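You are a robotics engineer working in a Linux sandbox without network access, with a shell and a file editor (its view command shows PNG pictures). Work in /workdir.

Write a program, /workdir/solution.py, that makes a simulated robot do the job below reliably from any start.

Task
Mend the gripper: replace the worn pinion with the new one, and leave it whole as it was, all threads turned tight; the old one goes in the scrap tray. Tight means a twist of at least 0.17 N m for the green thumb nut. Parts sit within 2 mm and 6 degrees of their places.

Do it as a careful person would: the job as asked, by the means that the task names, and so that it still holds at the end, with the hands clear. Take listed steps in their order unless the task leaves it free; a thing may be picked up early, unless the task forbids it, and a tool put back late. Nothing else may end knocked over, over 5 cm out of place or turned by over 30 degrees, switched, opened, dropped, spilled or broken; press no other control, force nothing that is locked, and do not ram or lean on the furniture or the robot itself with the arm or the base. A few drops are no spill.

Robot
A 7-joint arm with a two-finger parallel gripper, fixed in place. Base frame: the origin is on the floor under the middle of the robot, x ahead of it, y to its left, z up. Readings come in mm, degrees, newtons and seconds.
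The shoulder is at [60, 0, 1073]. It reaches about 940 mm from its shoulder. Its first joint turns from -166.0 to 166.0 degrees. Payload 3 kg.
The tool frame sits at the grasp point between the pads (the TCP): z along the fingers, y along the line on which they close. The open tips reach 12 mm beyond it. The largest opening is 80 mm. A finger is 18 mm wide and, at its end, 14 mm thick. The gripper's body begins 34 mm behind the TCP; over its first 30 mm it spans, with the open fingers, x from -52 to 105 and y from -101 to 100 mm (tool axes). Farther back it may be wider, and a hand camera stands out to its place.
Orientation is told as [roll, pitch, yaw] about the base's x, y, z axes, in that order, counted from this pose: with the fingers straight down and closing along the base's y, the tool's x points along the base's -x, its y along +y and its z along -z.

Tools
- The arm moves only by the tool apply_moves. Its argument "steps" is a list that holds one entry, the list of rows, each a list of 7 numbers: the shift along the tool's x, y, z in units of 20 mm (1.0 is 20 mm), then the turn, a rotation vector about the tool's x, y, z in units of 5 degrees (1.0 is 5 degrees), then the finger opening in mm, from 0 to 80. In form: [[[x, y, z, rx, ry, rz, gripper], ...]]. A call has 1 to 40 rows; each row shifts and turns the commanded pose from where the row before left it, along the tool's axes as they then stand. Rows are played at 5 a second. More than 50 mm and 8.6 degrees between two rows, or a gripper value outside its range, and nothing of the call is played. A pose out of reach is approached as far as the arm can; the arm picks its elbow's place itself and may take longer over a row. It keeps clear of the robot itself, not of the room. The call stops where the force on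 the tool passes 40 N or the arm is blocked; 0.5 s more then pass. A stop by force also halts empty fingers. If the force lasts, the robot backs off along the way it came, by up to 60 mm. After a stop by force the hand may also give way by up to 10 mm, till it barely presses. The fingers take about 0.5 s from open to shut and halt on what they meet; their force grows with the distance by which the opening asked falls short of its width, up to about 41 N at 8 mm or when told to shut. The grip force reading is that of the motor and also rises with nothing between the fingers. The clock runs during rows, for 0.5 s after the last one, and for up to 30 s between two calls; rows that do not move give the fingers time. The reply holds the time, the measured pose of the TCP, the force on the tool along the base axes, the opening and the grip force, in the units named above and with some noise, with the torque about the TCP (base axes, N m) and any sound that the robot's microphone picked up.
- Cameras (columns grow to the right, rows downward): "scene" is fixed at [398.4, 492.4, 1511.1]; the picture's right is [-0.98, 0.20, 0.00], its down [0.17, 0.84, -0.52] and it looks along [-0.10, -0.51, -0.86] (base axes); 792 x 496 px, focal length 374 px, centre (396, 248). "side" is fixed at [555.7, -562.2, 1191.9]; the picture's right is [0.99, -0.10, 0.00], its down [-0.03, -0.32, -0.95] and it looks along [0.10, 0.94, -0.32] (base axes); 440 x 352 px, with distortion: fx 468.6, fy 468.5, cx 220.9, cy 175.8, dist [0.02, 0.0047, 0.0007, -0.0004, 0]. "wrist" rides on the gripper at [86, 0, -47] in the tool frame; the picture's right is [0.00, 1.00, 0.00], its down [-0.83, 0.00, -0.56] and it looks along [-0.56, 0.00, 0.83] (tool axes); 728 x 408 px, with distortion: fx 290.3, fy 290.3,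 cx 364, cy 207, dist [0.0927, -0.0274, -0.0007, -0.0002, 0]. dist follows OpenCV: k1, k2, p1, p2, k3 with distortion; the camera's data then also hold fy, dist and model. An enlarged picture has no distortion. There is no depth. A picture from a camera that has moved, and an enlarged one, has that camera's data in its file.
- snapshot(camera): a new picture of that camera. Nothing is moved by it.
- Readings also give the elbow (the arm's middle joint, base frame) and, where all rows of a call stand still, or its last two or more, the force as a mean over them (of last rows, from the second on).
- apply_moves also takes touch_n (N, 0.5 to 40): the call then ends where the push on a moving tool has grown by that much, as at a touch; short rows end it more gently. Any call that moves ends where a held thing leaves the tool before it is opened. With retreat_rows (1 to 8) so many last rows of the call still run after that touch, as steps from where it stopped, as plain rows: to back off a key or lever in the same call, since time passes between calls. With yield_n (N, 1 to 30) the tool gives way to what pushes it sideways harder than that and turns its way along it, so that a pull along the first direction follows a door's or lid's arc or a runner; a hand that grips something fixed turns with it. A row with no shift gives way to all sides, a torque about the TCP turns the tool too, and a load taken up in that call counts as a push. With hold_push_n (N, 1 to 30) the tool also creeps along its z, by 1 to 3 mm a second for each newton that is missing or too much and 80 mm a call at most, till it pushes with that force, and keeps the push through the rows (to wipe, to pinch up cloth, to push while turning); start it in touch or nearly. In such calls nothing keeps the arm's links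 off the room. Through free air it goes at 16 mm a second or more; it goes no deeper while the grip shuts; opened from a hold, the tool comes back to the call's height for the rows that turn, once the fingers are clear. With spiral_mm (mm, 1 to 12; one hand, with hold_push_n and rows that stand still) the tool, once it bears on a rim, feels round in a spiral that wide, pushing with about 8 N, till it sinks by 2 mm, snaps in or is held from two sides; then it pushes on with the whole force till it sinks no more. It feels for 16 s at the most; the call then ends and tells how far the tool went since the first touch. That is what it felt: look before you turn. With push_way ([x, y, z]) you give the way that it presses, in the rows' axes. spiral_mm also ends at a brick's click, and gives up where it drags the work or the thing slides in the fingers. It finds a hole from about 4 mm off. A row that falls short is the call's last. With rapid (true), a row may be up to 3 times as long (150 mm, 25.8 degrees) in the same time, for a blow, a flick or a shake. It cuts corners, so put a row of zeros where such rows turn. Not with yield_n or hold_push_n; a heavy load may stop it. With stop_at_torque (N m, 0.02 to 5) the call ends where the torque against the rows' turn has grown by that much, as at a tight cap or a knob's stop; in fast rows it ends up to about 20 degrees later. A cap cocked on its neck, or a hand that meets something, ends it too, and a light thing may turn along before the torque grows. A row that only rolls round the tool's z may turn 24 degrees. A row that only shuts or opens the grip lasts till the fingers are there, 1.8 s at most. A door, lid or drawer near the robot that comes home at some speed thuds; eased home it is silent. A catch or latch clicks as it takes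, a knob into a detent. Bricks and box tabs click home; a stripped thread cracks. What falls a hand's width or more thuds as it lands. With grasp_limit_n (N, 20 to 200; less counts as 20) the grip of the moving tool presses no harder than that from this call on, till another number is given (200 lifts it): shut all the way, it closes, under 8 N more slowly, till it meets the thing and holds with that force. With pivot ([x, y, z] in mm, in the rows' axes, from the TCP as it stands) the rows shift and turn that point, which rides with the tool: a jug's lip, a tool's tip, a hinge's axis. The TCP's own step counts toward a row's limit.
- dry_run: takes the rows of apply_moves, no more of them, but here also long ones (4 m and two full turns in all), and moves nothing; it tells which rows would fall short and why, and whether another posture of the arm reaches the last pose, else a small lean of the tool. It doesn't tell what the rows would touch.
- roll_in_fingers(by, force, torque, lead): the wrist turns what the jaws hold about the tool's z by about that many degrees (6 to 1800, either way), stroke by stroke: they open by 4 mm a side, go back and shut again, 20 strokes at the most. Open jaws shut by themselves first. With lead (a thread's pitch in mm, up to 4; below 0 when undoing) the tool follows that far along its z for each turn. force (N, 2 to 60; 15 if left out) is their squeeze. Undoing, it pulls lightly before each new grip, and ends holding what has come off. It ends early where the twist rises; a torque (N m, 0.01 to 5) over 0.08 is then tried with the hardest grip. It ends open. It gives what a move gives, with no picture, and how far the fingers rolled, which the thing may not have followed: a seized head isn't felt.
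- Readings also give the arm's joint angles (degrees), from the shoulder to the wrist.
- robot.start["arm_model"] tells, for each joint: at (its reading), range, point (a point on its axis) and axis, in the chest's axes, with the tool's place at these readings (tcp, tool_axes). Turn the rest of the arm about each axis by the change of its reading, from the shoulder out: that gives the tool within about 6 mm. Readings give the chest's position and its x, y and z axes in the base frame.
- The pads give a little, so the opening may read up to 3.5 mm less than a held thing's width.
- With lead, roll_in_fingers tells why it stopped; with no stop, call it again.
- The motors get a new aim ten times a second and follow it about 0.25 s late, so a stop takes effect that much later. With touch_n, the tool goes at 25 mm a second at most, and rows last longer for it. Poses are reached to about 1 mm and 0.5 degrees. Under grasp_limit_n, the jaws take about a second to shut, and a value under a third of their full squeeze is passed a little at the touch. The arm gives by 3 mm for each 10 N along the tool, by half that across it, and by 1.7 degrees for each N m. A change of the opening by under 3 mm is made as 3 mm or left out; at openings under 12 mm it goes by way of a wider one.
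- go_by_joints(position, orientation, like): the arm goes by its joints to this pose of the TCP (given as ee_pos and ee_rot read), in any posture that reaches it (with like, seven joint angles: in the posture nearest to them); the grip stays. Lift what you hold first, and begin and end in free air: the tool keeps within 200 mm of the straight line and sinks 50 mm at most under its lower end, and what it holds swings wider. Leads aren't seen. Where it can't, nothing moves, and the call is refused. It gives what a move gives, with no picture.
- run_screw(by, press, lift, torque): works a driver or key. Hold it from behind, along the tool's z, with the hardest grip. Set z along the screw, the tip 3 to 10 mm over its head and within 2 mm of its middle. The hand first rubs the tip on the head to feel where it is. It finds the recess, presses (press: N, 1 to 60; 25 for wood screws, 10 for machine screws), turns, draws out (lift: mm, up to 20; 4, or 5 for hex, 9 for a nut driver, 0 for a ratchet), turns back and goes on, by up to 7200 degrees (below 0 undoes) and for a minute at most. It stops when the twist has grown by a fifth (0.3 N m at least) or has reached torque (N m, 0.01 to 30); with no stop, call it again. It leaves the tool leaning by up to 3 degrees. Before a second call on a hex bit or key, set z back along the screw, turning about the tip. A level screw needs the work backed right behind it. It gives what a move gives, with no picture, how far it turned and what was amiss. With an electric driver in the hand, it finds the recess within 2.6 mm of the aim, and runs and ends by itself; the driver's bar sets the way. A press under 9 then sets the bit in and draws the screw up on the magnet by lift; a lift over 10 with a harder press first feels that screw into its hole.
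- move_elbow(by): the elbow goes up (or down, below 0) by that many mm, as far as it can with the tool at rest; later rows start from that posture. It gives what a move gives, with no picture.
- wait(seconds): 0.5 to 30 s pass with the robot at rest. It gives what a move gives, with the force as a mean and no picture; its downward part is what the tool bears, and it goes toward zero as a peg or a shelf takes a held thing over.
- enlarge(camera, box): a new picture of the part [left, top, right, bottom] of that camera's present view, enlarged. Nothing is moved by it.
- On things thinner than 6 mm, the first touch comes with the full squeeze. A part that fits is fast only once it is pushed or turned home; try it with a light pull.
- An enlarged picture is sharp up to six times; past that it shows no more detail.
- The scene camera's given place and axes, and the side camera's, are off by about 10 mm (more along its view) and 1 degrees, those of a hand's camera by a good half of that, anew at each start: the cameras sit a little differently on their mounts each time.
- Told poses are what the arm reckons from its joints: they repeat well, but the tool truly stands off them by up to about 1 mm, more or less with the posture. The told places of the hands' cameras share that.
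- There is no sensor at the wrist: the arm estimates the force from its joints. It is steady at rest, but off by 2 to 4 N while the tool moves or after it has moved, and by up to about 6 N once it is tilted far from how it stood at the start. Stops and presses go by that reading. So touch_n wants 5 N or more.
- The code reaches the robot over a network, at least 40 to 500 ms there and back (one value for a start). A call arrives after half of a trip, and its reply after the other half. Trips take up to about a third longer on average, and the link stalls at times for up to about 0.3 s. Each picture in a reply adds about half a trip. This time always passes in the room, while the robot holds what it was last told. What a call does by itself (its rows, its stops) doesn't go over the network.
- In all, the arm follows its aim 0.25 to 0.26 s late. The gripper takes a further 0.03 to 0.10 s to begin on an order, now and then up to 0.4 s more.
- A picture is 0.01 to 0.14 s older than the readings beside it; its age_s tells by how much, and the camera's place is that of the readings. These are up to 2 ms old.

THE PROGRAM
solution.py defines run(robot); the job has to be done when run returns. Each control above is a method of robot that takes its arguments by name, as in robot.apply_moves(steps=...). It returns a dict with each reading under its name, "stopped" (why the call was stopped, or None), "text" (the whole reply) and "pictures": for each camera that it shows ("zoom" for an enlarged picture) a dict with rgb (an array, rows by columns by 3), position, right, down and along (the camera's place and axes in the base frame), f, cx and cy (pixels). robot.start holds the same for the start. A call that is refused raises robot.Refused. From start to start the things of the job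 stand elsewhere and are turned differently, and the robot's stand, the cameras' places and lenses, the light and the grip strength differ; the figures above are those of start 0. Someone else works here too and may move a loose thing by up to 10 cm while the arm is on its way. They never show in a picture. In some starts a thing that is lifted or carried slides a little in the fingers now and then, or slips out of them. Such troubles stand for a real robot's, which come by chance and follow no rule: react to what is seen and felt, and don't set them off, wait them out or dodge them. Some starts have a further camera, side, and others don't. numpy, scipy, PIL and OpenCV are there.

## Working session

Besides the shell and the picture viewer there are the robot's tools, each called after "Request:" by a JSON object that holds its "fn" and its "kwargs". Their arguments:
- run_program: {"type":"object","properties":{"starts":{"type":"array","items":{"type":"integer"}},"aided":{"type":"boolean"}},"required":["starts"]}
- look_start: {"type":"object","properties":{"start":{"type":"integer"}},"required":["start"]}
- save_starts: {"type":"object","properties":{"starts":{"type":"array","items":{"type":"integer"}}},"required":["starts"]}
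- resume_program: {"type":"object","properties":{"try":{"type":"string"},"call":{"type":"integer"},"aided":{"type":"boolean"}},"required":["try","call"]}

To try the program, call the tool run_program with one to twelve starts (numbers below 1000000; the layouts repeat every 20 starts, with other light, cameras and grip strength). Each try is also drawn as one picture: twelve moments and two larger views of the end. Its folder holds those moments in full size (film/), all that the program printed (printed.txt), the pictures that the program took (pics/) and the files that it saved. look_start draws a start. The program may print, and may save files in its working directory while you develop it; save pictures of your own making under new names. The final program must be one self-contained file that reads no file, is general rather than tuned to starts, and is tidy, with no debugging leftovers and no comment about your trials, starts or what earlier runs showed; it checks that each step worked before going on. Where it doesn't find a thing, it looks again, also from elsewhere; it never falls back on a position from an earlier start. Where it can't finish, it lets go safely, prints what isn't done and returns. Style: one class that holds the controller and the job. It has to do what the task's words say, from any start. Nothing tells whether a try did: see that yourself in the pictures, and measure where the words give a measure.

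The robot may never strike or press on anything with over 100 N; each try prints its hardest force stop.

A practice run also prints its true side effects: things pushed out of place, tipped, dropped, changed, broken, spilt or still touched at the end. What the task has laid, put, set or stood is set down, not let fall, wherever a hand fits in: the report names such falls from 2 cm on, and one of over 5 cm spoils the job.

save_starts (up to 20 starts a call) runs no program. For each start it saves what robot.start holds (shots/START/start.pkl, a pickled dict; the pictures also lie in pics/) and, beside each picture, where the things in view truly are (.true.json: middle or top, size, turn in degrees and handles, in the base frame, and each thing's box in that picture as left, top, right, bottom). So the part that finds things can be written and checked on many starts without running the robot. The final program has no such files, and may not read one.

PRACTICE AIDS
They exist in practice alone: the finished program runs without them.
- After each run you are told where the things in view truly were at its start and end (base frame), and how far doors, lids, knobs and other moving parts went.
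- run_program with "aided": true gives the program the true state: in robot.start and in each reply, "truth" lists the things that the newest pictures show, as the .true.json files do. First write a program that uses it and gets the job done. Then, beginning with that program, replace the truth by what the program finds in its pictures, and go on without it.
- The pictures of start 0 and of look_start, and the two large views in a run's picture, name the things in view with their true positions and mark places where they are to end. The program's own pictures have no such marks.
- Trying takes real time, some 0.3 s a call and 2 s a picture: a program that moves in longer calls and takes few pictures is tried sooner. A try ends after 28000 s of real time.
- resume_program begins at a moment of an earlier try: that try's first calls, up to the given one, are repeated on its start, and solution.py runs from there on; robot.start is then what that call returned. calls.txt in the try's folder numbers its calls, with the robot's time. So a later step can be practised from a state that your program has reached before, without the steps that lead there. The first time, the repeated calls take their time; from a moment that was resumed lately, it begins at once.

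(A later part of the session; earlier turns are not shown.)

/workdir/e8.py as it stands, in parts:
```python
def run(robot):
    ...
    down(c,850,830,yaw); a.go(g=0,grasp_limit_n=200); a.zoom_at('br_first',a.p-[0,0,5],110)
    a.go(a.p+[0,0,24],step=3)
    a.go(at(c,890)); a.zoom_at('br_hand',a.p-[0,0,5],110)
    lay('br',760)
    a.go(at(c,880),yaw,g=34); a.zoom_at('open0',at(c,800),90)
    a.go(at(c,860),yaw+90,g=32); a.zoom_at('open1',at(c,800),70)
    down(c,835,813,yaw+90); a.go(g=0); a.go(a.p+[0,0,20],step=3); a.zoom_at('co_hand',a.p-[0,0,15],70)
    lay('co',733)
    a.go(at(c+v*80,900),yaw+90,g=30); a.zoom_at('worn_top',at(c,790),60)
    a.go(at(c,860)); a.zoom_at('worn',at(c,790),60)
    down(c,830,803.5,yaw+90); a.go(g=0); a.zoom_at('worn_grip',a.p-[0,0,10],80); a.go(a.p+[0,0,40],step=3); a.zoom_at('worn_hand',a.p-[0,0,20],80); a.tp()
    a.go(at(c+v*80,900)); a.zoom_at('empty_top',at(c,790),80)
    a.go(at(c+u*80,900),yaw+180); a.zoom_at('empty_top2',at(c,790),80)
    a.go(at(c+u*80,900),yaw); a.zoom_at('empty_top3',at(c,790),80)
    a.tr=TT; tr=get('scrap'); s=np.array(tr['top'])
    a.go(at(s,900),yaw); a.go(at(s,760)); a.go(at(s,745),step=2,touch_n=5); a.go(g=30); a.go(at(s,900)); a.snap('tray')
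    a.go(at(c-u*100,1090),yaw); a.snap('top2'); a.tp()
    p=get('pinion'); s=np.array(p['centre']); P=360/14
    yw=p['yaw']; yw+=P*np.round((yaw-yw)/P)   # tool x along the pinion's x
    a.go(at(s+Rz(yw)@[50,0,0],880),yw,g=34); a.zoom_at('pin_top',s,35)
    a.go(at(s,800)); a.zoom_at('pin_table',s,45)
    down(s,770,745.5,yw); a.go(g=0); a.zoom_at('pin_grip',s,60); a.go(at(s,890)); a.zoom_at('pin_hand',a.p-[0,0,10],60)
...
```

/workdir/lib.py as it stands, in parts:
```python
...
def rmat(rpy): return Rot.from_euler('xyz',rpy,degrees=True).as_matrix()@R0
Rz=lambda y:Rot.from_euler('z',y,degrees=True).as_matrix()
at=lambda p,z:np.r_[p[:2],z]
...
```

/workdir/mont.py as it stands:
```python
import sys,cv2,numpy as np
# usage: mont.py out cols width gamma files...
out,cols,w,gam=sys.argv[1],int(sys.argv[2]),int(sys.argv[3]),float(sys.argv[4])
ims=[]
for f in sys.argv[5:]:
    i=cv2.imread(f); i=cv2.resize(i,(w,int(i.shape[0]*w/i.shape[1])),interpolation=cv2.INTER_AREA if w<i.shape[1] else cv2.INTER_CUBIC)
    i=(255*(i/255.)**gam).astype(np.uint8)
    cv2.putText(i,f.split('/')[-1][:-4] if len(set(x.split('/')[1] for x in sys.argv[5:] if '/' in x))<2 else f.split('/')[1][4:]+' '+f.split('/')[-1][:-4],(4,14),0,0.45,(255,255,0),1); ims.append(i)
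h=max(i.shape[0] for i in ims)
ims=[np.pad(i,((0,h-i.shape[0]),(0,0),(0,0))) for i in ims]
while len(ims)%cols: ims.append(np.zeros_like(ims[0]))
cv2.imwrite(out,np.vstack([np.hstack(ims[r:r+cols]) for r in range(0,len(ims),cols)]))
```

View /workdir/v/a.png

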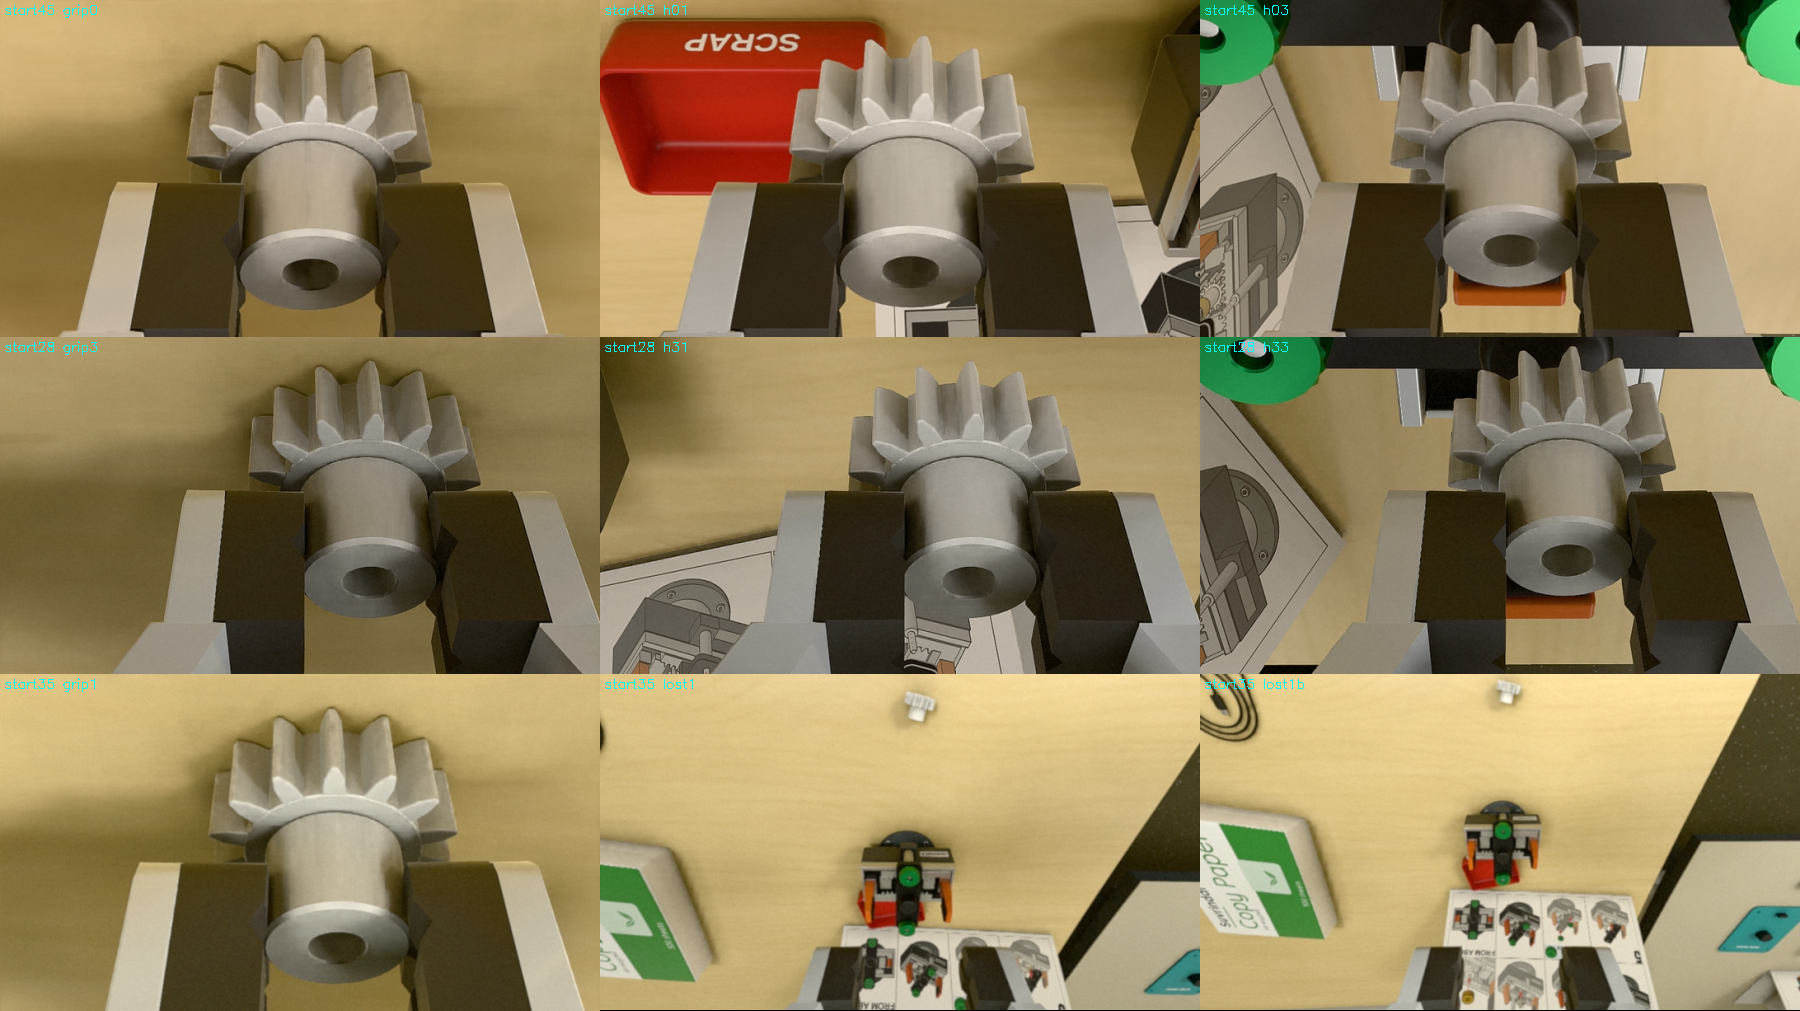

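```bash
cd /workdir; d=runs/011_start4; python mont.py v/a.png 3 620 0.65 $d/{n0_hand,n0_table,n0_laid,n0_over,n0_k0,bridge,br_first,br_hand,br_laid,br_over,open0}.png runs/009_start4/bridge_side.png
```

```text
(no output)
```

View /workdir/v/a.png

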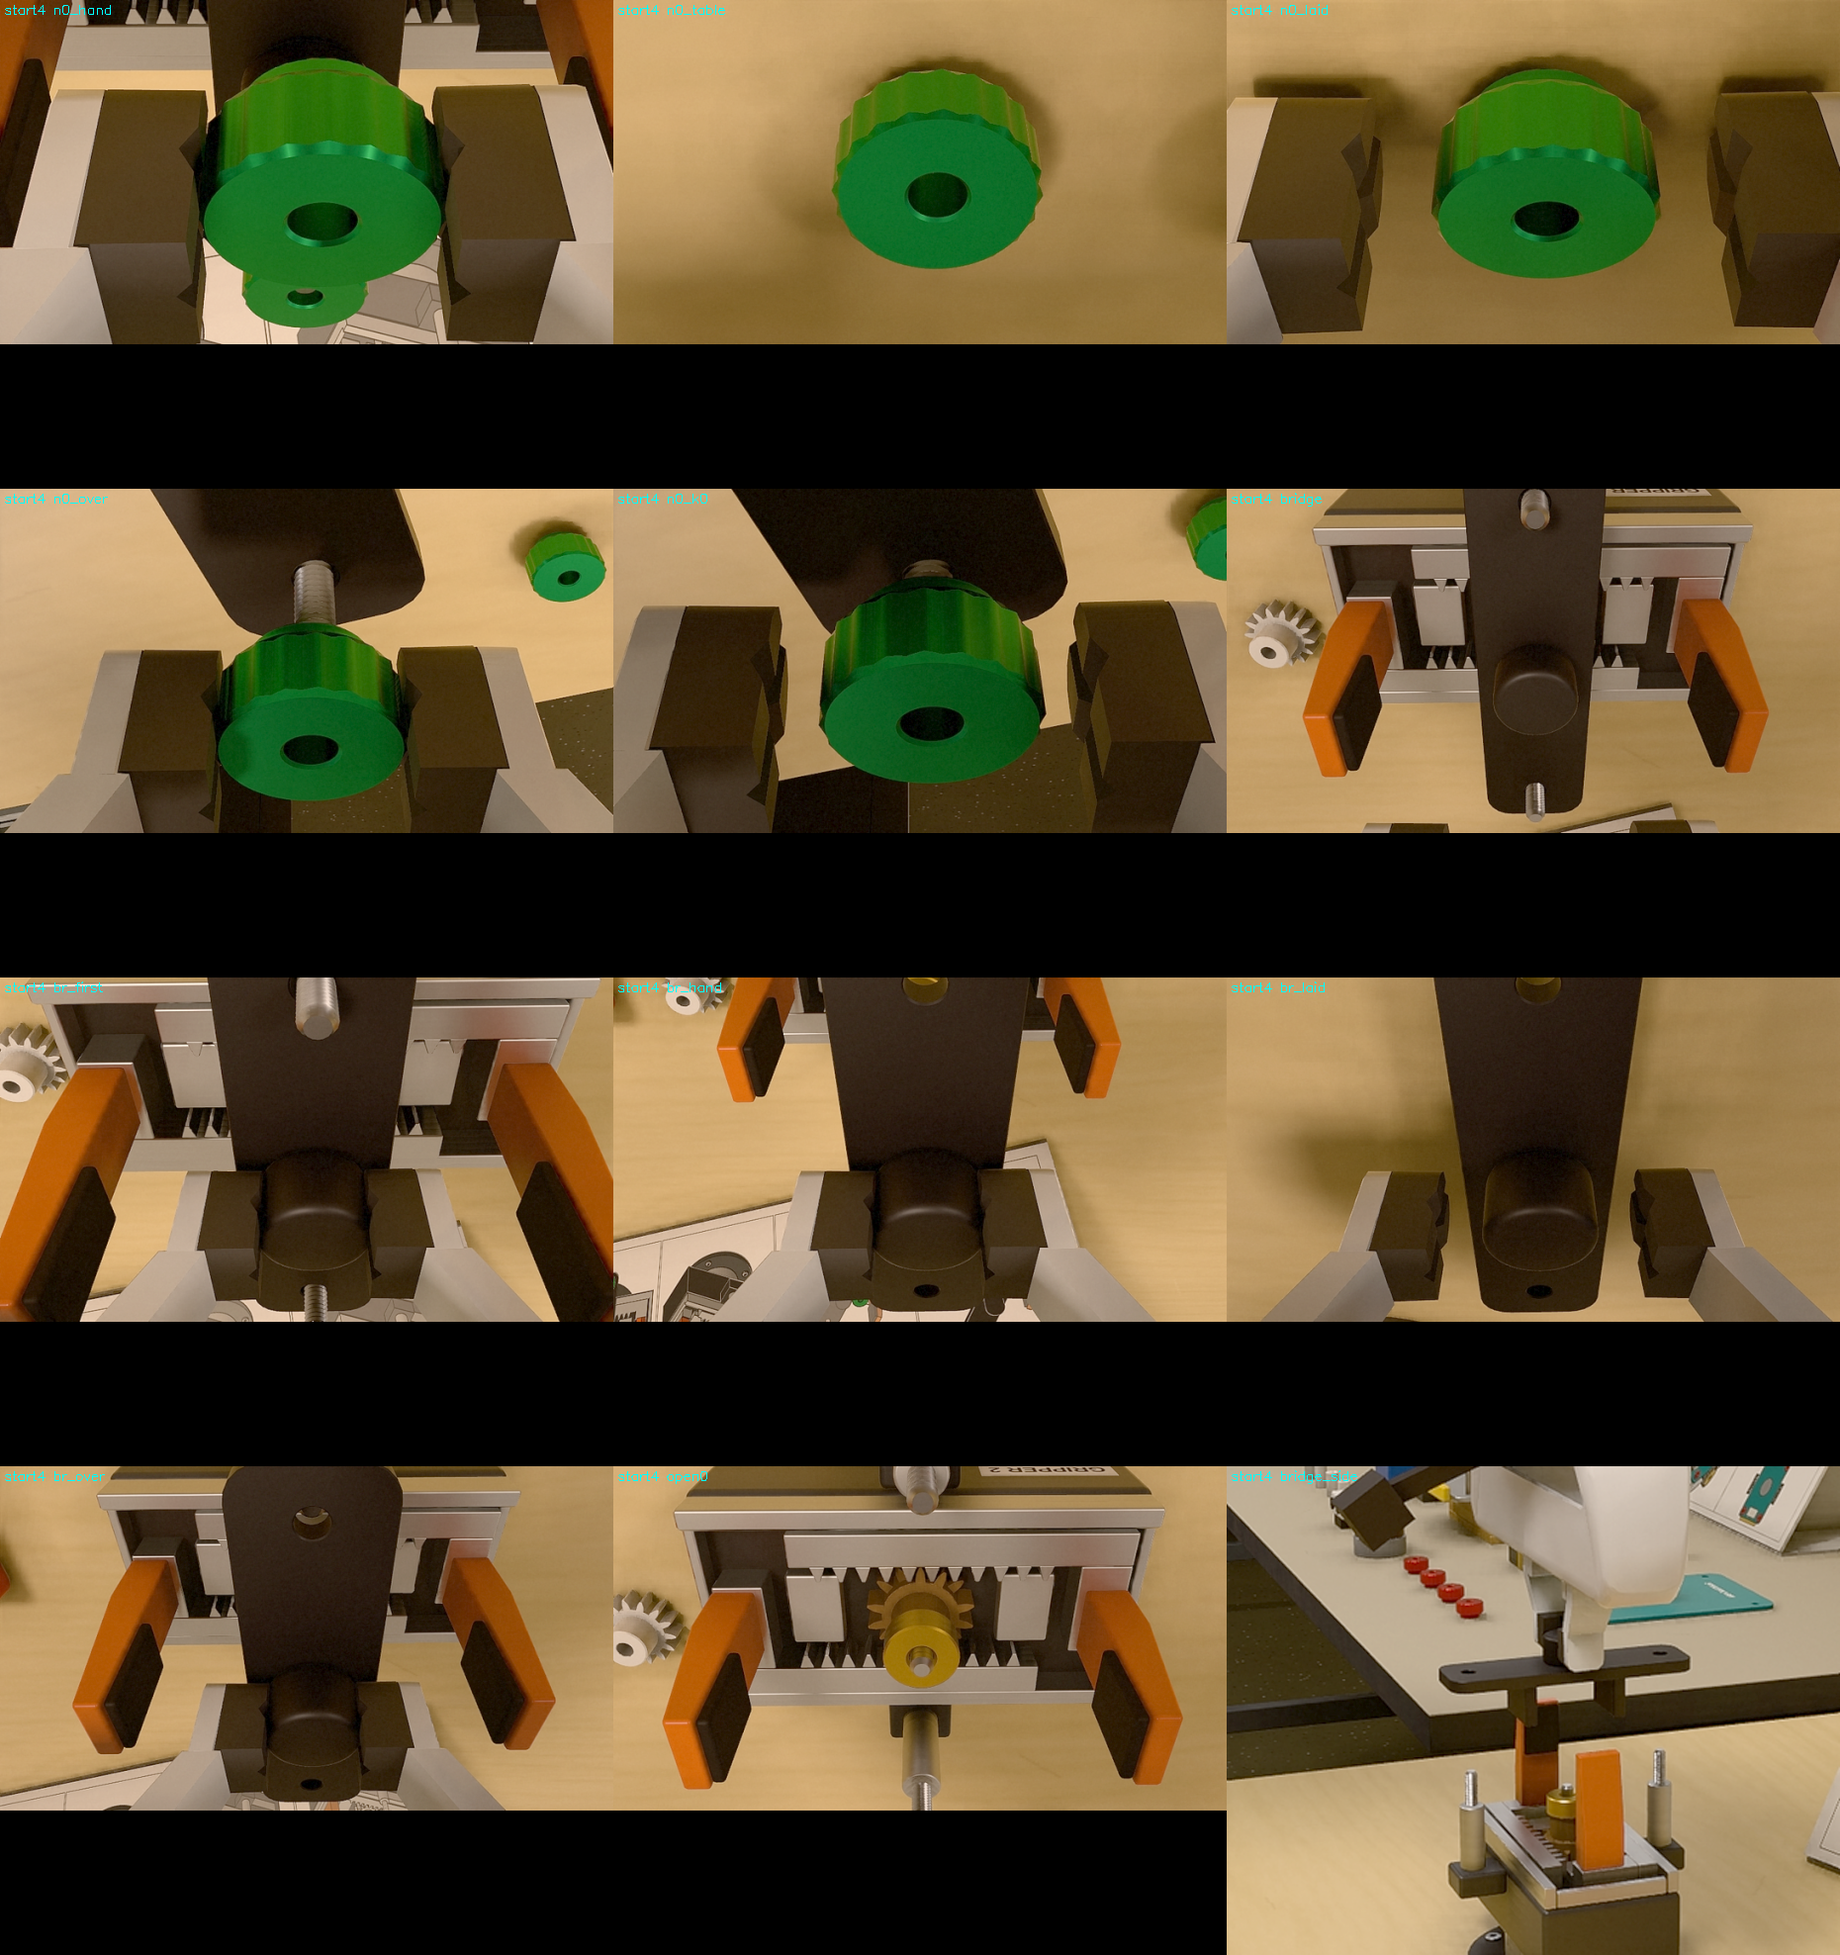

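```bash
cd /workdir; cat > vis.py <<'E'
import numpy as np, cv2, pickle
from types import SimpleNamespace as NS
from scipy.spatial.transform import Rotation as Rot
from scipy.optimize import least_squares
from lib import rmat,Rz,at
def load(f):
    d=pickle.load(open(f+'.pkl','rb')); p=d['pic']; rgb=p['rgb']
    if p.get('dist') is not None:
        K=np.array([[p['f'],0,p['cx']],[0,p.get('fy',p['f']),p['cy']],[0,0,1.]]); rgb=cv2.undistort(rgb,K,np.array(p['dist'],float))
    M=np.array([p['right'],p['down'],p['along']],float); M=Rot.from_matrix(M).as_matrix()
    return NS(rgb=rgb,C=np.array(p['position'],float),M=M,f=p['f'],c=np.array([p['cx'],p['cy']],float),truth=d['truth'],pos=np.array(d['pos']),R=rmat(d['rot']),raw=p)
def project(v,P,th=np.zeros(7)):
    q=((P-v.C)@v.M.T-th[:3])@Rot.from_rotvec(th[3:6],degrees=True).as_matrix()
    return q[...,:2]/q[...,2:]*v.f*(1+th[6]/100)+v.c
def ring(r,z,n=48):
    a=np.arange(n)*2*np.pi/n; return np.c_[r*np.cos(a),r*np.sin(a),np.full(n,z)]
A=np.arange(24)*np.pi/12; DIRS=np.array([np.cos(A),np.sin(A)])
def green(rgb):
    x=cv2.GaussianBlur(rgb.astype(np.float32),(0,0),0.8); r,g,b=x[...,0],x[...,1],x[...,2]
    return (g-np.maximum(r,b)*1.1>5)
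def get(T,n): return [t for t in T if t['name']==n]
E
cat > t1.py <<'E'
from vis import *
import glob,sys
def nut(b=0): return np.vstack([ring(11.2+b,0),ring(12+b,-0.8),ring(12+b,-9.5),ring(9.3+b,-13)])
for d in sorted(glob.glob('runs/009_start*'))+sorted(glob.glob('runs/010_start*')):
    V=[load(f[:-4]) for f in sorted(glob.glob(d+'/cal?.pkl'))]
    b=get(V[0].truth,'gripper bridge')[0]; c=np.array(b['centre']); c[2]=829; yaw=b['yaw']+90
    obs=[]
    for v in V:
        m=green(v.rgb).astype(np.uint8); m=cv2.morphologyEx(m,cv2.MORPH_OPEN,np.ones((2,2),np.uint8)) if 0 else m
        n,lab,st,ce=cv2.connectedComponentsWithStats(m)
        for s in(-48,48):
            P=c+Rz(yaw)@[s,0,-4]; q=project(v,P); r=12*v.f/((P-v.C)@v.M[2])
            k=[i for i in range(1,n) if st[i,4]>r*r*1.2 and np.linalg.norm(ce[i]-q)<1.5*r]
            if len(k)!=1: continue
            x,y,w,h,_=st[k[0]]
            if x<2 or y<2 or x+w>m.shape[1]-2 or y+h>m.shape[0]-2 or (v.raw.get('dist') is not None and (y<14 or y+h>285)): continue
            pts=np.argwhere(lab==k[0])[:,::-1]+0.5
            obs.append((v,s,(pts@DIRS).max(0),12/r))
    for fw in (1e3,1):
      def res(x):
        out=[]
        for v,s,h,sc in obs:
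            P=nut(x[10])+np.r_[x[7:9],829]+Rz(x[9])@[s,0,0]
            out.append(((project(v,P,x[:7])@DIRS).max(0)-h)*sc)
        return np.r_[np.concatenate(out),x[:3]*0.01,x[3:6]*0.1,x[6]*0.1*fw]
      r=least_squares(res,np.r_[np.zeros(7),c[:2],yaw,0],loss='soft_l1',f_scale=0.3); x=r.x
      e=r.fun[:-7].reshape(-1,24); sh=e@DIRS.T/12
      print(d[5:],len(obs),'t',(V[0].R.T@V[0].M.T@x[:3]).round(1),'w',x[3:6].round(2),'f',x[6].round(2),'dc',(x[7:9]-c[:2]).round(1),'dyaw',(x[9]-yaw).round(2),'b',x[10].round(2),'rms',e.std().round(2),'shift',sh.std().round(2),np.abs(sh).max().round(2))
print(V[0].raw.keys())
E
python t1.py
```

```text
009_start1 8 t [ 9.3  5.7 -5.2] w [0.37 0.02 0.57] f -0.0 dc [-0.1 -0.2] dyaw -0.82 b -0.32 rms 0.38 shift 0.17 0.47
009_start1 8 t [ 7.4  5.6 -3.2] w [0.57 0.06 0.57] f -1.88 dc [-0.1 -0.2] dyaw -0.83 b -0.31 rms 0.37 shift 0.14 0.32
009_start11 8 t [ 1.8  8.2 -5.1] w [-0.05 -0.28  0.15] f 0.0 dc [-1.1  0.7] dyaw -0.19 b -0.28 rms 0.28 shift 0.1 0.19
009_start11 8 t [ 1.9  8.2 -5.2] w [-0.06 -0.28  0.15] f 0.15 dc [-1.1  0.7] dyaw -0.19 b -0.28 rms 0.28 shift 0.1 0.2
009_start4 8 t [-1.5 -2.6  0.3] w [0.56 0.69 1.12] f -0.0 dc [-0.7 -0.1] dyaw -0.76 b -0.58 rms 0.41 shift 0.35 0.97
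009_start4 8 t [-5.1 -2.5  4.3] w [0.89 0.68 1.  ] f -3.83 dc [-0.7 -0.1] dyaw -0.62 b -0.55 rms 0.38 shift 0.32 1.03
010_start0 10 t [-0.2 -3.  -3.9] w [ 0.29 -0.47  0.85] f -0.0 dc [ 0.5 -0.3] dyaw -0.37 b 0.09 rms 0.5 shift 0.2 0.49
010_start0 10 t [-2.1 -3.1  0.3] w [ 0.02 -0.47  0.82] f -2.89 dc [ 0.5 -0.3] dyaw -0.34 b 0.07 rms 0.5 shift 0.21 0.42
010_start13 10 t [-7.2  0.9  8.2] w [ 0.08  0.18 -0.59] f -0.0 dc [0.1 0.1] dyaw 0.39 b 0.02 rms 0.49 shift 0.17 0.34
010_start13 10 t [-8.3  0.9 10.4] w [-0.08  0.18 -0.58] f -1.73 dc [0.1 0. ] dyaw 0.37 b -0.01 rms 0.48 shift 0.16 0.34
010_start15 10 t [1.4 0.8 4.9] w [-0.11  0.02  0.48] f -0.0 dc [ 0.6 -0.8] dyaw 0.08 b 0.08 rms 0.59 shift 0.26 0.76
010_start15 10 t [-2.   0.9 11.8] w [-0.53 -0.01  0.5 ] f -5.05 dc [ 0.7 -0.9] dyaw 0.03 b 0.04 rms 0.58 shift 0.27 0.92
010_start16 10 t [ 2.  -0.6 -3.3] w [ 0.02 -0.02  0.09] f -0.0 dc [-0.1 -0.7] dyaw -0.05 b 0.03 rms 0.46 shift 0.19 0.46
010_start16 10 t [-0.5 -0.5  2.1] w [-0.34 -0.07  0.11] f -3.7 dc [-0.1 -0.7] dyaw -0.1 b -0.01 rms 0.44 shift 0.19 0.39
010_start17 10 t [ -1.8  -2.8 -11.9] w [ 0.18  0.44 -0.47] f -0.0 dc [-0.4 -0.3] dyaw 0.23 b 0.15 rms 0.47 shift 0.2 0.43
010_start17 10 t [-3.9 -2.7 -7. ] w [-0.16  0.41 -0.46] f -3.25 dc [-0.4 -0.3] dyaw 0.2 b 0.12 rms 0.46 shift 0.2 0.43
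010_start19 10 t [-1.6  3.9  0.8] w [-0.22 -0.08 -0.57] f -0.0 dc [0.2 0.1] dyaw 0.08 b 0.11 rms 0.45 shift 0.2 0.44
010_start19 10 t [-3.1  3.9  4.1] w [-0.45 -0.09 -0.55] f -2.36 dc [0.3 0.1] dyaw 0.05 b 0.09 rms 0.44 shift 0.2 0.52
010_start2 10 t [ 2.4 -1.2  7.2] w [-0.35 -0.06 -0.9 ] f -0.0 dc [-0.9  0.5] dyaw 0.62 b -0.16 rms 0.45 shift 0.15 0.3
010_start2 10 t [ 0.6 -1.1 10.6] w [-0.53 -0.12 -0.85] f -2.48 dc [-0.8  0.5] dyaw 0.54 b -0.19 rms 0.44 shift 0.14 0.32
010_start3 10 t [-5.4 -1.9  2.4] w [ 0.8   0.45 -0.04] f 0.0 dc [ 0.1 -0.2] dyaw 0.3 b -0.28 rms 0.51 shift 0.22 0.55
010_start3 10 t [-5.3 -1.9  2.2] w [ 0.81  0.46 -0.05] f 0.16 dc [ 0.1 -0.2] dyaw 0.3 b -0.28 rms 0.51 shift 0.22 0.55
010_start5 10 t [-9.7 -4.9  6.8] w [ 0.11  0.44 -0.09] f 0.0 dc [-0.2 -0.2] dyaw 0.62 b -0.16 rms 0.42 shift 0.2 0.53
010_start5 10 t [-8.6 -5.   4.3] w [ 0.29  0.5  -0.13] f 1.89 dc [-0.2 -0.2] dyaw 0.67 b -0.14 rms 0.42 shift 0.18 0.45
010_start6 10 t [ 1.2  0.5 -4.9] w [ 0.3  -0.37 -0.56] f -0.0 dc [0.2 0. ] dyaw 0.05 b -0.14 rms 0.41 shift 0.17 0.34
010_start6 10 t [ 0.5  0.5 -3.3] w [ 0.21 -0.39 -0.55] f -1.06 dc [0.2 0. ] dyaw 0.04 b -0.15 rms 0.41 shift 0.17 0.33
010_start8 11 t [  4.8   0.6 -13.4] w [-0.4  -0.1  -0.41] f -0.0 dc [-0.2  0.2] dyaw 0.19 b -0.04 rms 0.47 shift 0.21 0.6
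010_start8 11 t [  3.5   0.8 -10.8] w [-0.52 -0.17 -0.37] f -1.65 dc [-0.2  0.1] dyaw 0.11 b -0.05 rms 0.48 shift 0.22 0.66
010_start9 10 t [ 4.3 -1.8 -1.9] w [-0.16  0.02  0.01] f -0.0 dc [-0.8 -0.1] dyaw 0.01 b -0.1 rms 0.39 shift 0.19 0.5
010_start9 10 t [ 2.8 -1.8  1.2] w [-0.34  0.01  0.03] f -2.11 dc [-0.8 -0.1] dyaw -0.01 b -0.12 rms 0.38 shift 0.2 0.52
dict_keys(['position', 'right', 'down', 'along', 'f', 'cx', 'cy', 'fy', 'dist', 'model', 'age_s', 'rgb'])
```

```bash
cd /workdir; cat > t2.py <<'E'
from vis import *
import glob,sys
tiles=[]
for d in ['runs/009_start1','runs/009_start11','runs/009_start4']:
    for k in (0,1,4):
        v=load(f'{d}/cal{k}'); m=green(v.rgb).astype(np.uint8)
        im=(255*(v.rgb/255.)**0.6).astype(np.uint8); cs,_=cv2.findContours(m,cv2.RETR_LIST,cv2.CHAIN_APPROX_NONE); cv2.drawContours(im,cs,-1,(255,0,255),1)
        tiles.append(cv2.resize(im,(600,337),interpolation=cv2.INTER_AREA))
cv2.imwrite('v/a.png',np.vstack([np.hstack(tiles[i:i+3]) for i in range(0,9,3)])[...,::-1])
E
python t2.py
```

```text
(no output)
```

View /workdir/v/a.png

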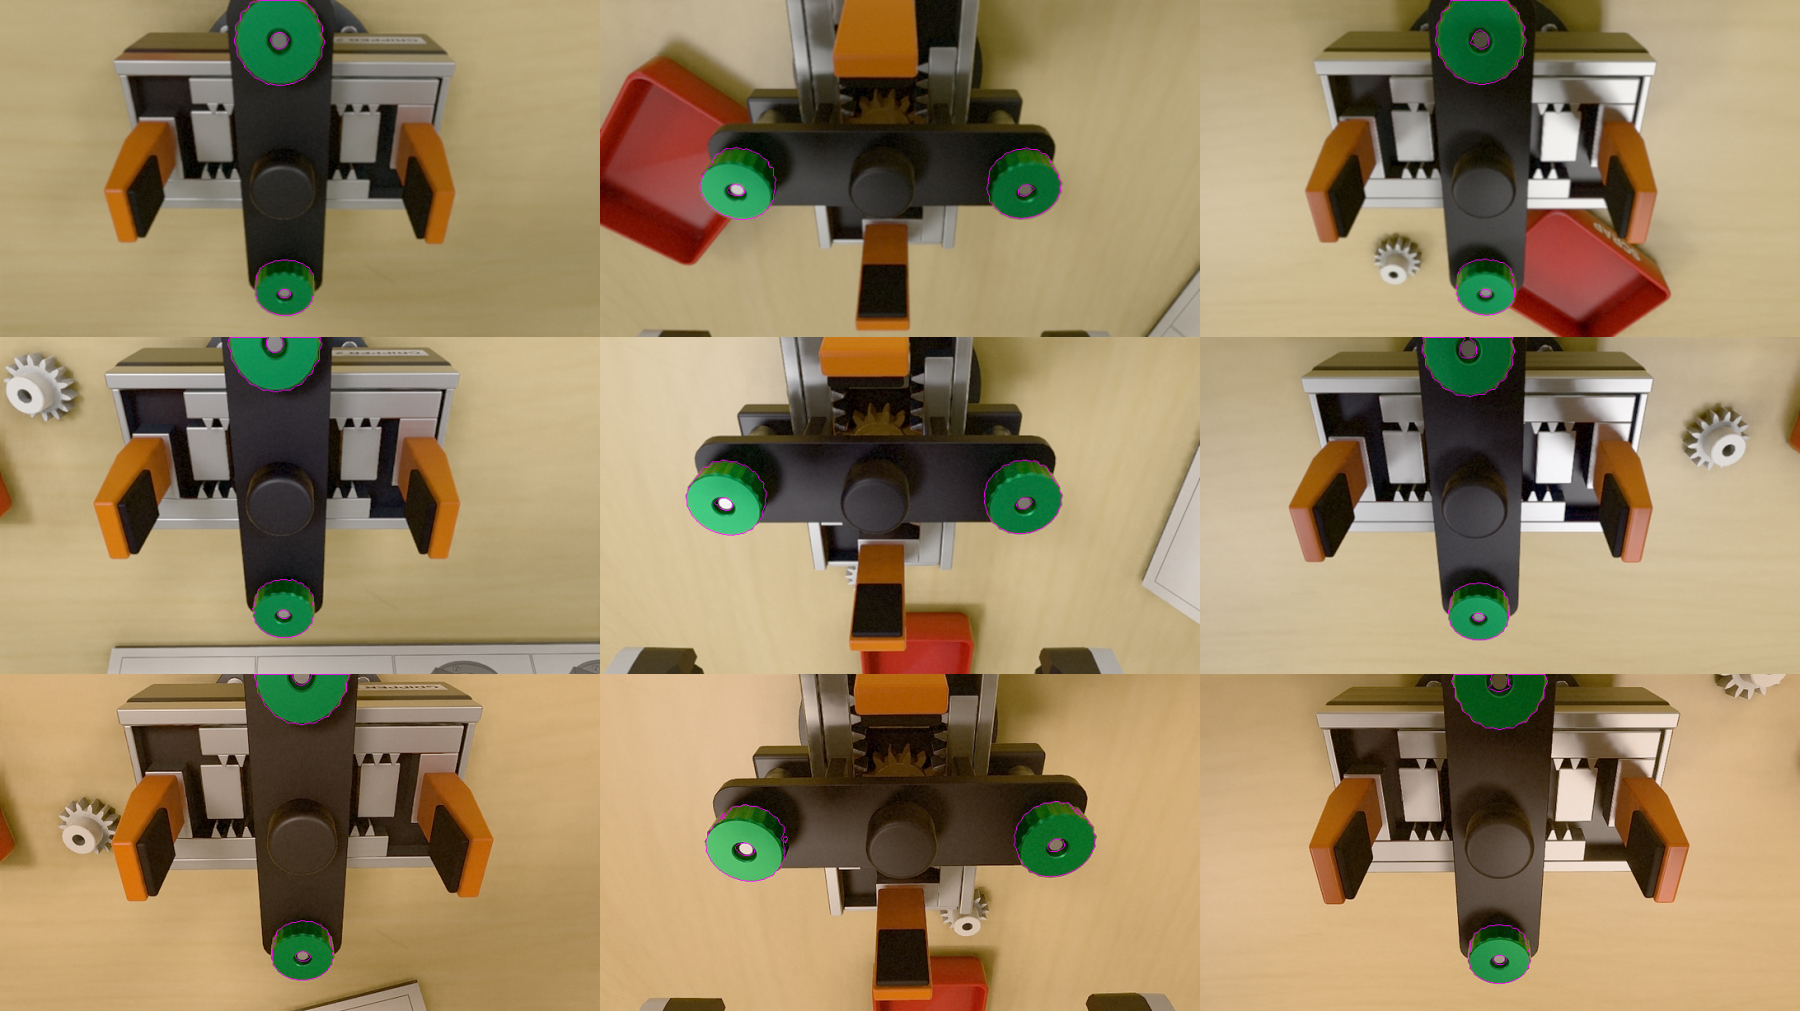

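```bash
cd /workdir; cat >> vis.py <<'E'
def rim(r,z,sign,n=40,x=0):
    """points of a face's edge and the direction into the face"""
    p=ring(r,z,n); return np.c_[p+[x,0,0],-sign*ring(1,0,n)]
def fix(v,th):
    w=NS(**vars(v)); w.C=v.C+v.M.T@th[:3]; w.M=Rot.from_rotvec(th[3:6],degrees=True).as_matrix().T@v.M; w.f=v.f*(1+th[6]/100); return w
def pr(v,P):
    q=(P-v.C)@v.M.T; return q[...,:2]/q[...,2:]*v.f+v.c
def unpr(v,px,z):
    d=np.r_[(np.array(px)-v.c)/v.f,1]@v.M; return v.C+d*(z-v.C[2])/d[2]
def match(v,model,p,R,axes,first=1.0,last=0.15):
    """axes: rows of (shift3, turn3 deg, halfcount): step per mm of band"""
    axes=np.array(axes,float); img=np.sqrt(v.rgb.astype(np.float32)+4)
    scale=v.f/((p-v.C)@v.M[2]); band=first; counts=axes[:,6].astype(int)
    while True:
        b=max(band,last,0.9/scale)
        sm=cv2.GaussianBlur(img,(0,0),max(0.6,0.45*b*scale))
        g=np.stack(np.meshgrid(*[np.arange(-n,n+1) for n in counts],indexing='ij'),-1).reshape(-1,len(axes))*band@axes[:,:6]
        Rs=Rot.from_rotvec(g[:,3:],degrees=True).as_matrix()@R; ps=p+g[:,:3]
        pts=np.concatenate([model[:,:3]+k*b*model[:,3:6] for k in(-1,1,3)])
        q=(pr(v,pts@Rs.transpose(0,2,1)+ps[:,None])-0.5).astype(np.float32)
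        out,edge,inner=np.split(cv2.remap(sm,q,None,cv2.INTER_LINEAR,borderMode=cv2.BORDER_REPLICATE),3,axis=1)
        sat=lambda d:np.tanh(np.linalg.norm(d,axis=-1)/2.0)
        s=(sat(out-edge)-0.5*sat(edge-inner)).mean(1); k=s.argmax(); p,R=ps[k],Rs[k]
        if band<0.03: return p,R,s[k]
        band/=2; counts=np.full(len(axes),2)
E
cat > t3.py <<'E'
from vis import *
import glob,sys,time
NUT=np.vstack([rim(11.2,0,1),rim(3.4,0,-1,24)])
def calib(V,verbose=False,fw=1e3):
    b=get(V[0].truth,'gripper bridge')[0]; c=np.array(b['centre']); c[2]=829; yaw=b['yaw']+90
    obs=[]
    for v in V:
        m=green(v.rgb).astype(np.uint8); n,lab,st,ce=cv2.connectedComponentsWithStats(m)
        for s in(-48,48):
            P=c+Rz(yaw)@[s,0,-4]; q=pr(v,P); r=12*v.f/((P-v.C)@v.M[2])
            k=[i for i in range(1,n) if st[i,4]>r*r*1.2 and np.linalg.norm(ce[i]-q)<1.5*r]
            if len(k)!=1: continue
            x,y,w,h,_=st[k[0]]
            if x<2 or y<2 or x+w>m.shape[1]-2 or y+h>m.shape[0]-2 or (v.raw.get('dist') is not None and (y<14 or y+h>285)): continue
            obs.append([v,s,ce[k[0]]+0.5,12/r])
    x=np.r_[np.zeros(7),c[:2],yaw]
    for it in range(3):
        dz=-4.5 if it==0 else 0
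        def res(x):
            return np.r_[np.concatenate([(pr(fix(v,x[:7]),np.r_[x[7:9],829+dz]+Rz(x[9])@[s,0,0])-q)*sc for v,s,q,sc in obs]),x[:3]*0.02,x[3:6]*0.3,x[6]*0.3*fw]
        r=least_squares(res,x,loss='soft_l1',f_scale=0.5); x=r.x; sc=[]
        if it==2: break
        for o in obs:
            w=fix(o[0],x[:7]); P=np.r_[x[7:9],829]+Rz(x[9])@[o[1],0,0]
            p,R,s=match(w,NUT,P,np.eye(3),[[1,0,0,0,0,0,4],[0,1,0,0,0,0,4]]); o[2]=pr(w,p); sc.append(s)
        scs=sc
    e=r.fun[:-7]
    if verbose: print(len(obs),'t',(V[0].R.T@V[0].M.T@x[:3]).round(1),'w',x[3:6].round(2),'f',x[6].round(2),'dc',(x[7:9]-c[:2]).round(1),'dyaw',(x[9]-yaw).round(2),'rms',e.std().round(2),np.abs(e).max().round(2),'score',np.min(scs).round(2),np.mean(scs).round(2))
    return x,obs
if __name__=='__main__':
  for d in sorted(glob.glob('runs/009_start*'))+sorted(glob.glob('runs/010_start*')):
    V=[load(f[:-4]) for f in sorted(glob.glob(d+'/cal?.pkl'))]
    print(d[5:],end=' '); x,obs=calib(V,True)
    if '009' in d:
        for name,rs,sg in (('out',np.arange(10.4,12.3,.2),1),('in',np.arange(2.6,4.2,.2),-1)):
            print(name,[(round(float(r),1),round(float(np.mean([match(fix(o[0],x[:7]),rim(r,0,sg),unpr(fix(o[0],x[:7]),o[2],829),np.eye(3),[[1,0,0,0,0,0,1],[0,1,0,0,0,0,1]],first=0.05)[2] for o in obs])),2)) for r in rs])
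E
time python t3.py
```

```text
009_start1 8 t [ 9.5  5.8 -5.2] w [0.22 0.02 0.23] f -0.0 dc [-0.1 -0.3] dyaw -0.46 rms 0.09 0.21 score 0.51 0.54
out [(10.4, 0.33), (10.6, 0.43), (10.8, 0.51), (11.0, 0.55), (11.2, 0.53), (11.4, 0.48), (11.6, 0.42), (11.8, 0.37), (12.0, 0.3), (12.2, 0.21)]
in [(2.6, 0.27), (2.8, 0.34), (3.0, 0.43), (3.2, 0.52), (3.4, 0.59), (3.6, 0.6), (3.8, 0.56), (4.0, 0.46)]
009_start11 8 t [ 2.4  7.9 -5.1] w [-0.35 -0.17  0.23] f -0.0 dc [-1.1  0.7] dyaw -0.29 rms 0.16 0.39 score 0.56 0.6
out [(10.4, 0.29), (10.6, 0.41), (10.8, 0.55), (11.0, 0.61), (11.2, 0.59), (11.4, 0.54), (11.6, 0.48), (11.8, 0.42), (12.0, 0.32), (12.2, 0.19)]
in [(2.6, 0.19), (2.8, 0.29), (3.0, 0.43), (3.2, 0.55), (3.4, 0.63), (3.6, 0.65), (3.8, 0.6), (4.0, 0.52)]
009_start4 8 t [-1.3 -2.2 -0.3] w [0.47 0.64 0.59] f -0.0 dc [-0.7 -0.1] dyaw -0.19 rms 0.35 1.11 score 0.56 0.6
out [(10.4, 0.25), (10.6, 0.39), (10.8, 0.56), (11.0, 0.65), (11.2, 0.63), (11.4, 0.53), (11.6, 0.42), (11.8, 0.38), (12.0, 0.27), (12.2, 0.15)]
in [(2.6, 0.11), (2.8, 0.21), (3.0, 0.38), (3.2, 0.52), (3.4, 0.6), (3.6, 0.62), (3.8, 0.64), (4.0, 0.57)]
010_start0 10 t [-1.  -3.  -3.9] w [ 0.45 -0.44  0.67] f 0.0 dc [ 0.4 -0.3] dyaw -0.24 rms 0.19 0.38 score 0.55 0.6
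010_start13 10 t [-7.5  1.4  7.7] w [ 0.11 -0.04 -0.43] f -0.0 dc [-0.  0.] dyaw 0.18 rms 0.27 0.68 score 0.56 0.6
010_start15 10 t [0.7 1.4 4.6] w [ 0.04 -0.21  0.5 ] f -0.0 dc [ 0.6 -0.8] dyaw -0.0 rms 0.28 0.66 score 0.51 0.57
010_start16 10 t [ 1.3 -0.1 -3.3] w [ 0.13 -0.23  0.18] f -0.0 dc [-0.3 -0.7] dyaw -0.17 rms 0.19 0.4 score 0.57 0.61
010_start17 10 t [ -2.8  -1.8 -11.7] w [ 0.37  0.08 -0.33] f -0.0 dc [-0.6 -0.4] dyaw 0.0 rms 0.21 0.44 score 0.59 0.63
010_start19 10 t [-2.2  5.   0.8] w [-0.13 -0.49 -0.41] f 0.0 dc [ 0.1 -0. ] dyaw -0.2 rms 0.28 0.77 score 0.6 0.64
010_start2 10 t [ 2.2 -1.2  6.4] w [-0.35 -0.06 -0.74] f -0.0 dc [-1.   0.5] dyaw 0.54 rms 0.22 0.72 score 0.59 0.64
010_start3 10 t [-6.1 -0.9  1.9] w [0.94 0.1  0.14] f -0.0 dc [ 0.  -0.3] dyaw 0.02 rms 0.21 0.55 score 0.56 0.62
010_start5 10 t [-9.8 -4.6  6.1] w [ 0.07  0.39 -0.16] f -0.0 dc [-0.3 -0.3] dyaw 0.55 rms 0.26 0.52 score 0.61 0.65
010_start6 10 t [ 1.1  0.7 -5.5] w [ 0.26 -0.43 -0.45] f -0.0 dc [-0.  -0.1] dyaw -0.13 rms 0.21 0.5 score 0.61 0.65
010_start8 11 t [  3.7   1.  -13.5] w [-0.19 -0.18 -0.42] f -0.0 dc [-0.4  0. ] dyaw 0.14 rms 0.16 0.53 score 0.6 0.64
010_start9 10 t [ 4.1 -1.5 -2.3] w [-0.15 -0.13  0.16] f -0.0 dc [-0.9 -0.2] dyaw -0.16 rms 0.2 0.53 score 0.61 0.65
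real	0m21.691s
user	0m17.878s
sys	0m4.593s
```

```bash
cd /workdir; cat > t4.py <<'E'
from t3 import *
V=[load(f[:-4]) for f in sorted(glob.glob('runs/009_start4/cal?.pkl'))]
x,_=calib(V); th=x[:7]; c=np.r_[x[7:9],0]; yaw=x[9]
def ortho(name,ctr,z,yw,hu,hv,s,grid=5):
    v=fix(load(name),th); a,b=np.meshgrid(np.arange(-hu,hu,1/s),np.arange(-hv,hv,1/s))
    P=np.stack([a,-b,0*a],-1)@Rz(yw).T+at(np.array(ctr),z); q=(pr(v,P)-.5).astype(np.float32)
    im=cv2.remap((255*(v.rgb/255.)**0.6).astype(np.uint8),q,None,cv2.INTER_CUBIC); o=im.copy()
    for k in np.arange(-200,201,grid):
        col=(0,255,255) if k%(2*grid) else (0,0,255)
        cv2.line(o,(int((k+hu)*s),0),(int((k+hu)*s),9999),col,1); cv2.line(o,(0,int((k+hv)*s)),(9999,int((k+hv)*s)),col,1)
    im=cv2.addWeighted(im,.65,o,.35,0); cv2.putText(im,name.split('/')[-1]+f' z{z}',(4,14),0,.5,(255,255,255),1); return im
d='runs/011_start4/'
r1=[ortho(d+'pin_top',[746.3,168.8],742,37.3,18,18,12.5,2),ortho(d+'pin_top',[746.3,168.8],732,37.3,18,18,12.5,2),ortho(d+'co_table',[515.7,106.9],729,45,18,18,12.5,2),ortho(d+'worn_top',c,788,45,18,18,12.5,2)]
r2=[ortho('runs/009_start4/cal1',c,816,45,75,37.5,6),ortho(d+'open0',c,844,135,75,37.5,6)]
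r3=[ortho(d+'empty_top3',c,787,135,75,37.5,6),ortho(d+'br_table',[463,153],745.5,45,75,37.5,6)]
cv2.imwrite('v/a.png',np.vstack([np.hstack(r1),np.hstack(r2),np.hstack(r3)])[...,::-1])
E
python t4.py
```

```text
(no output)
```

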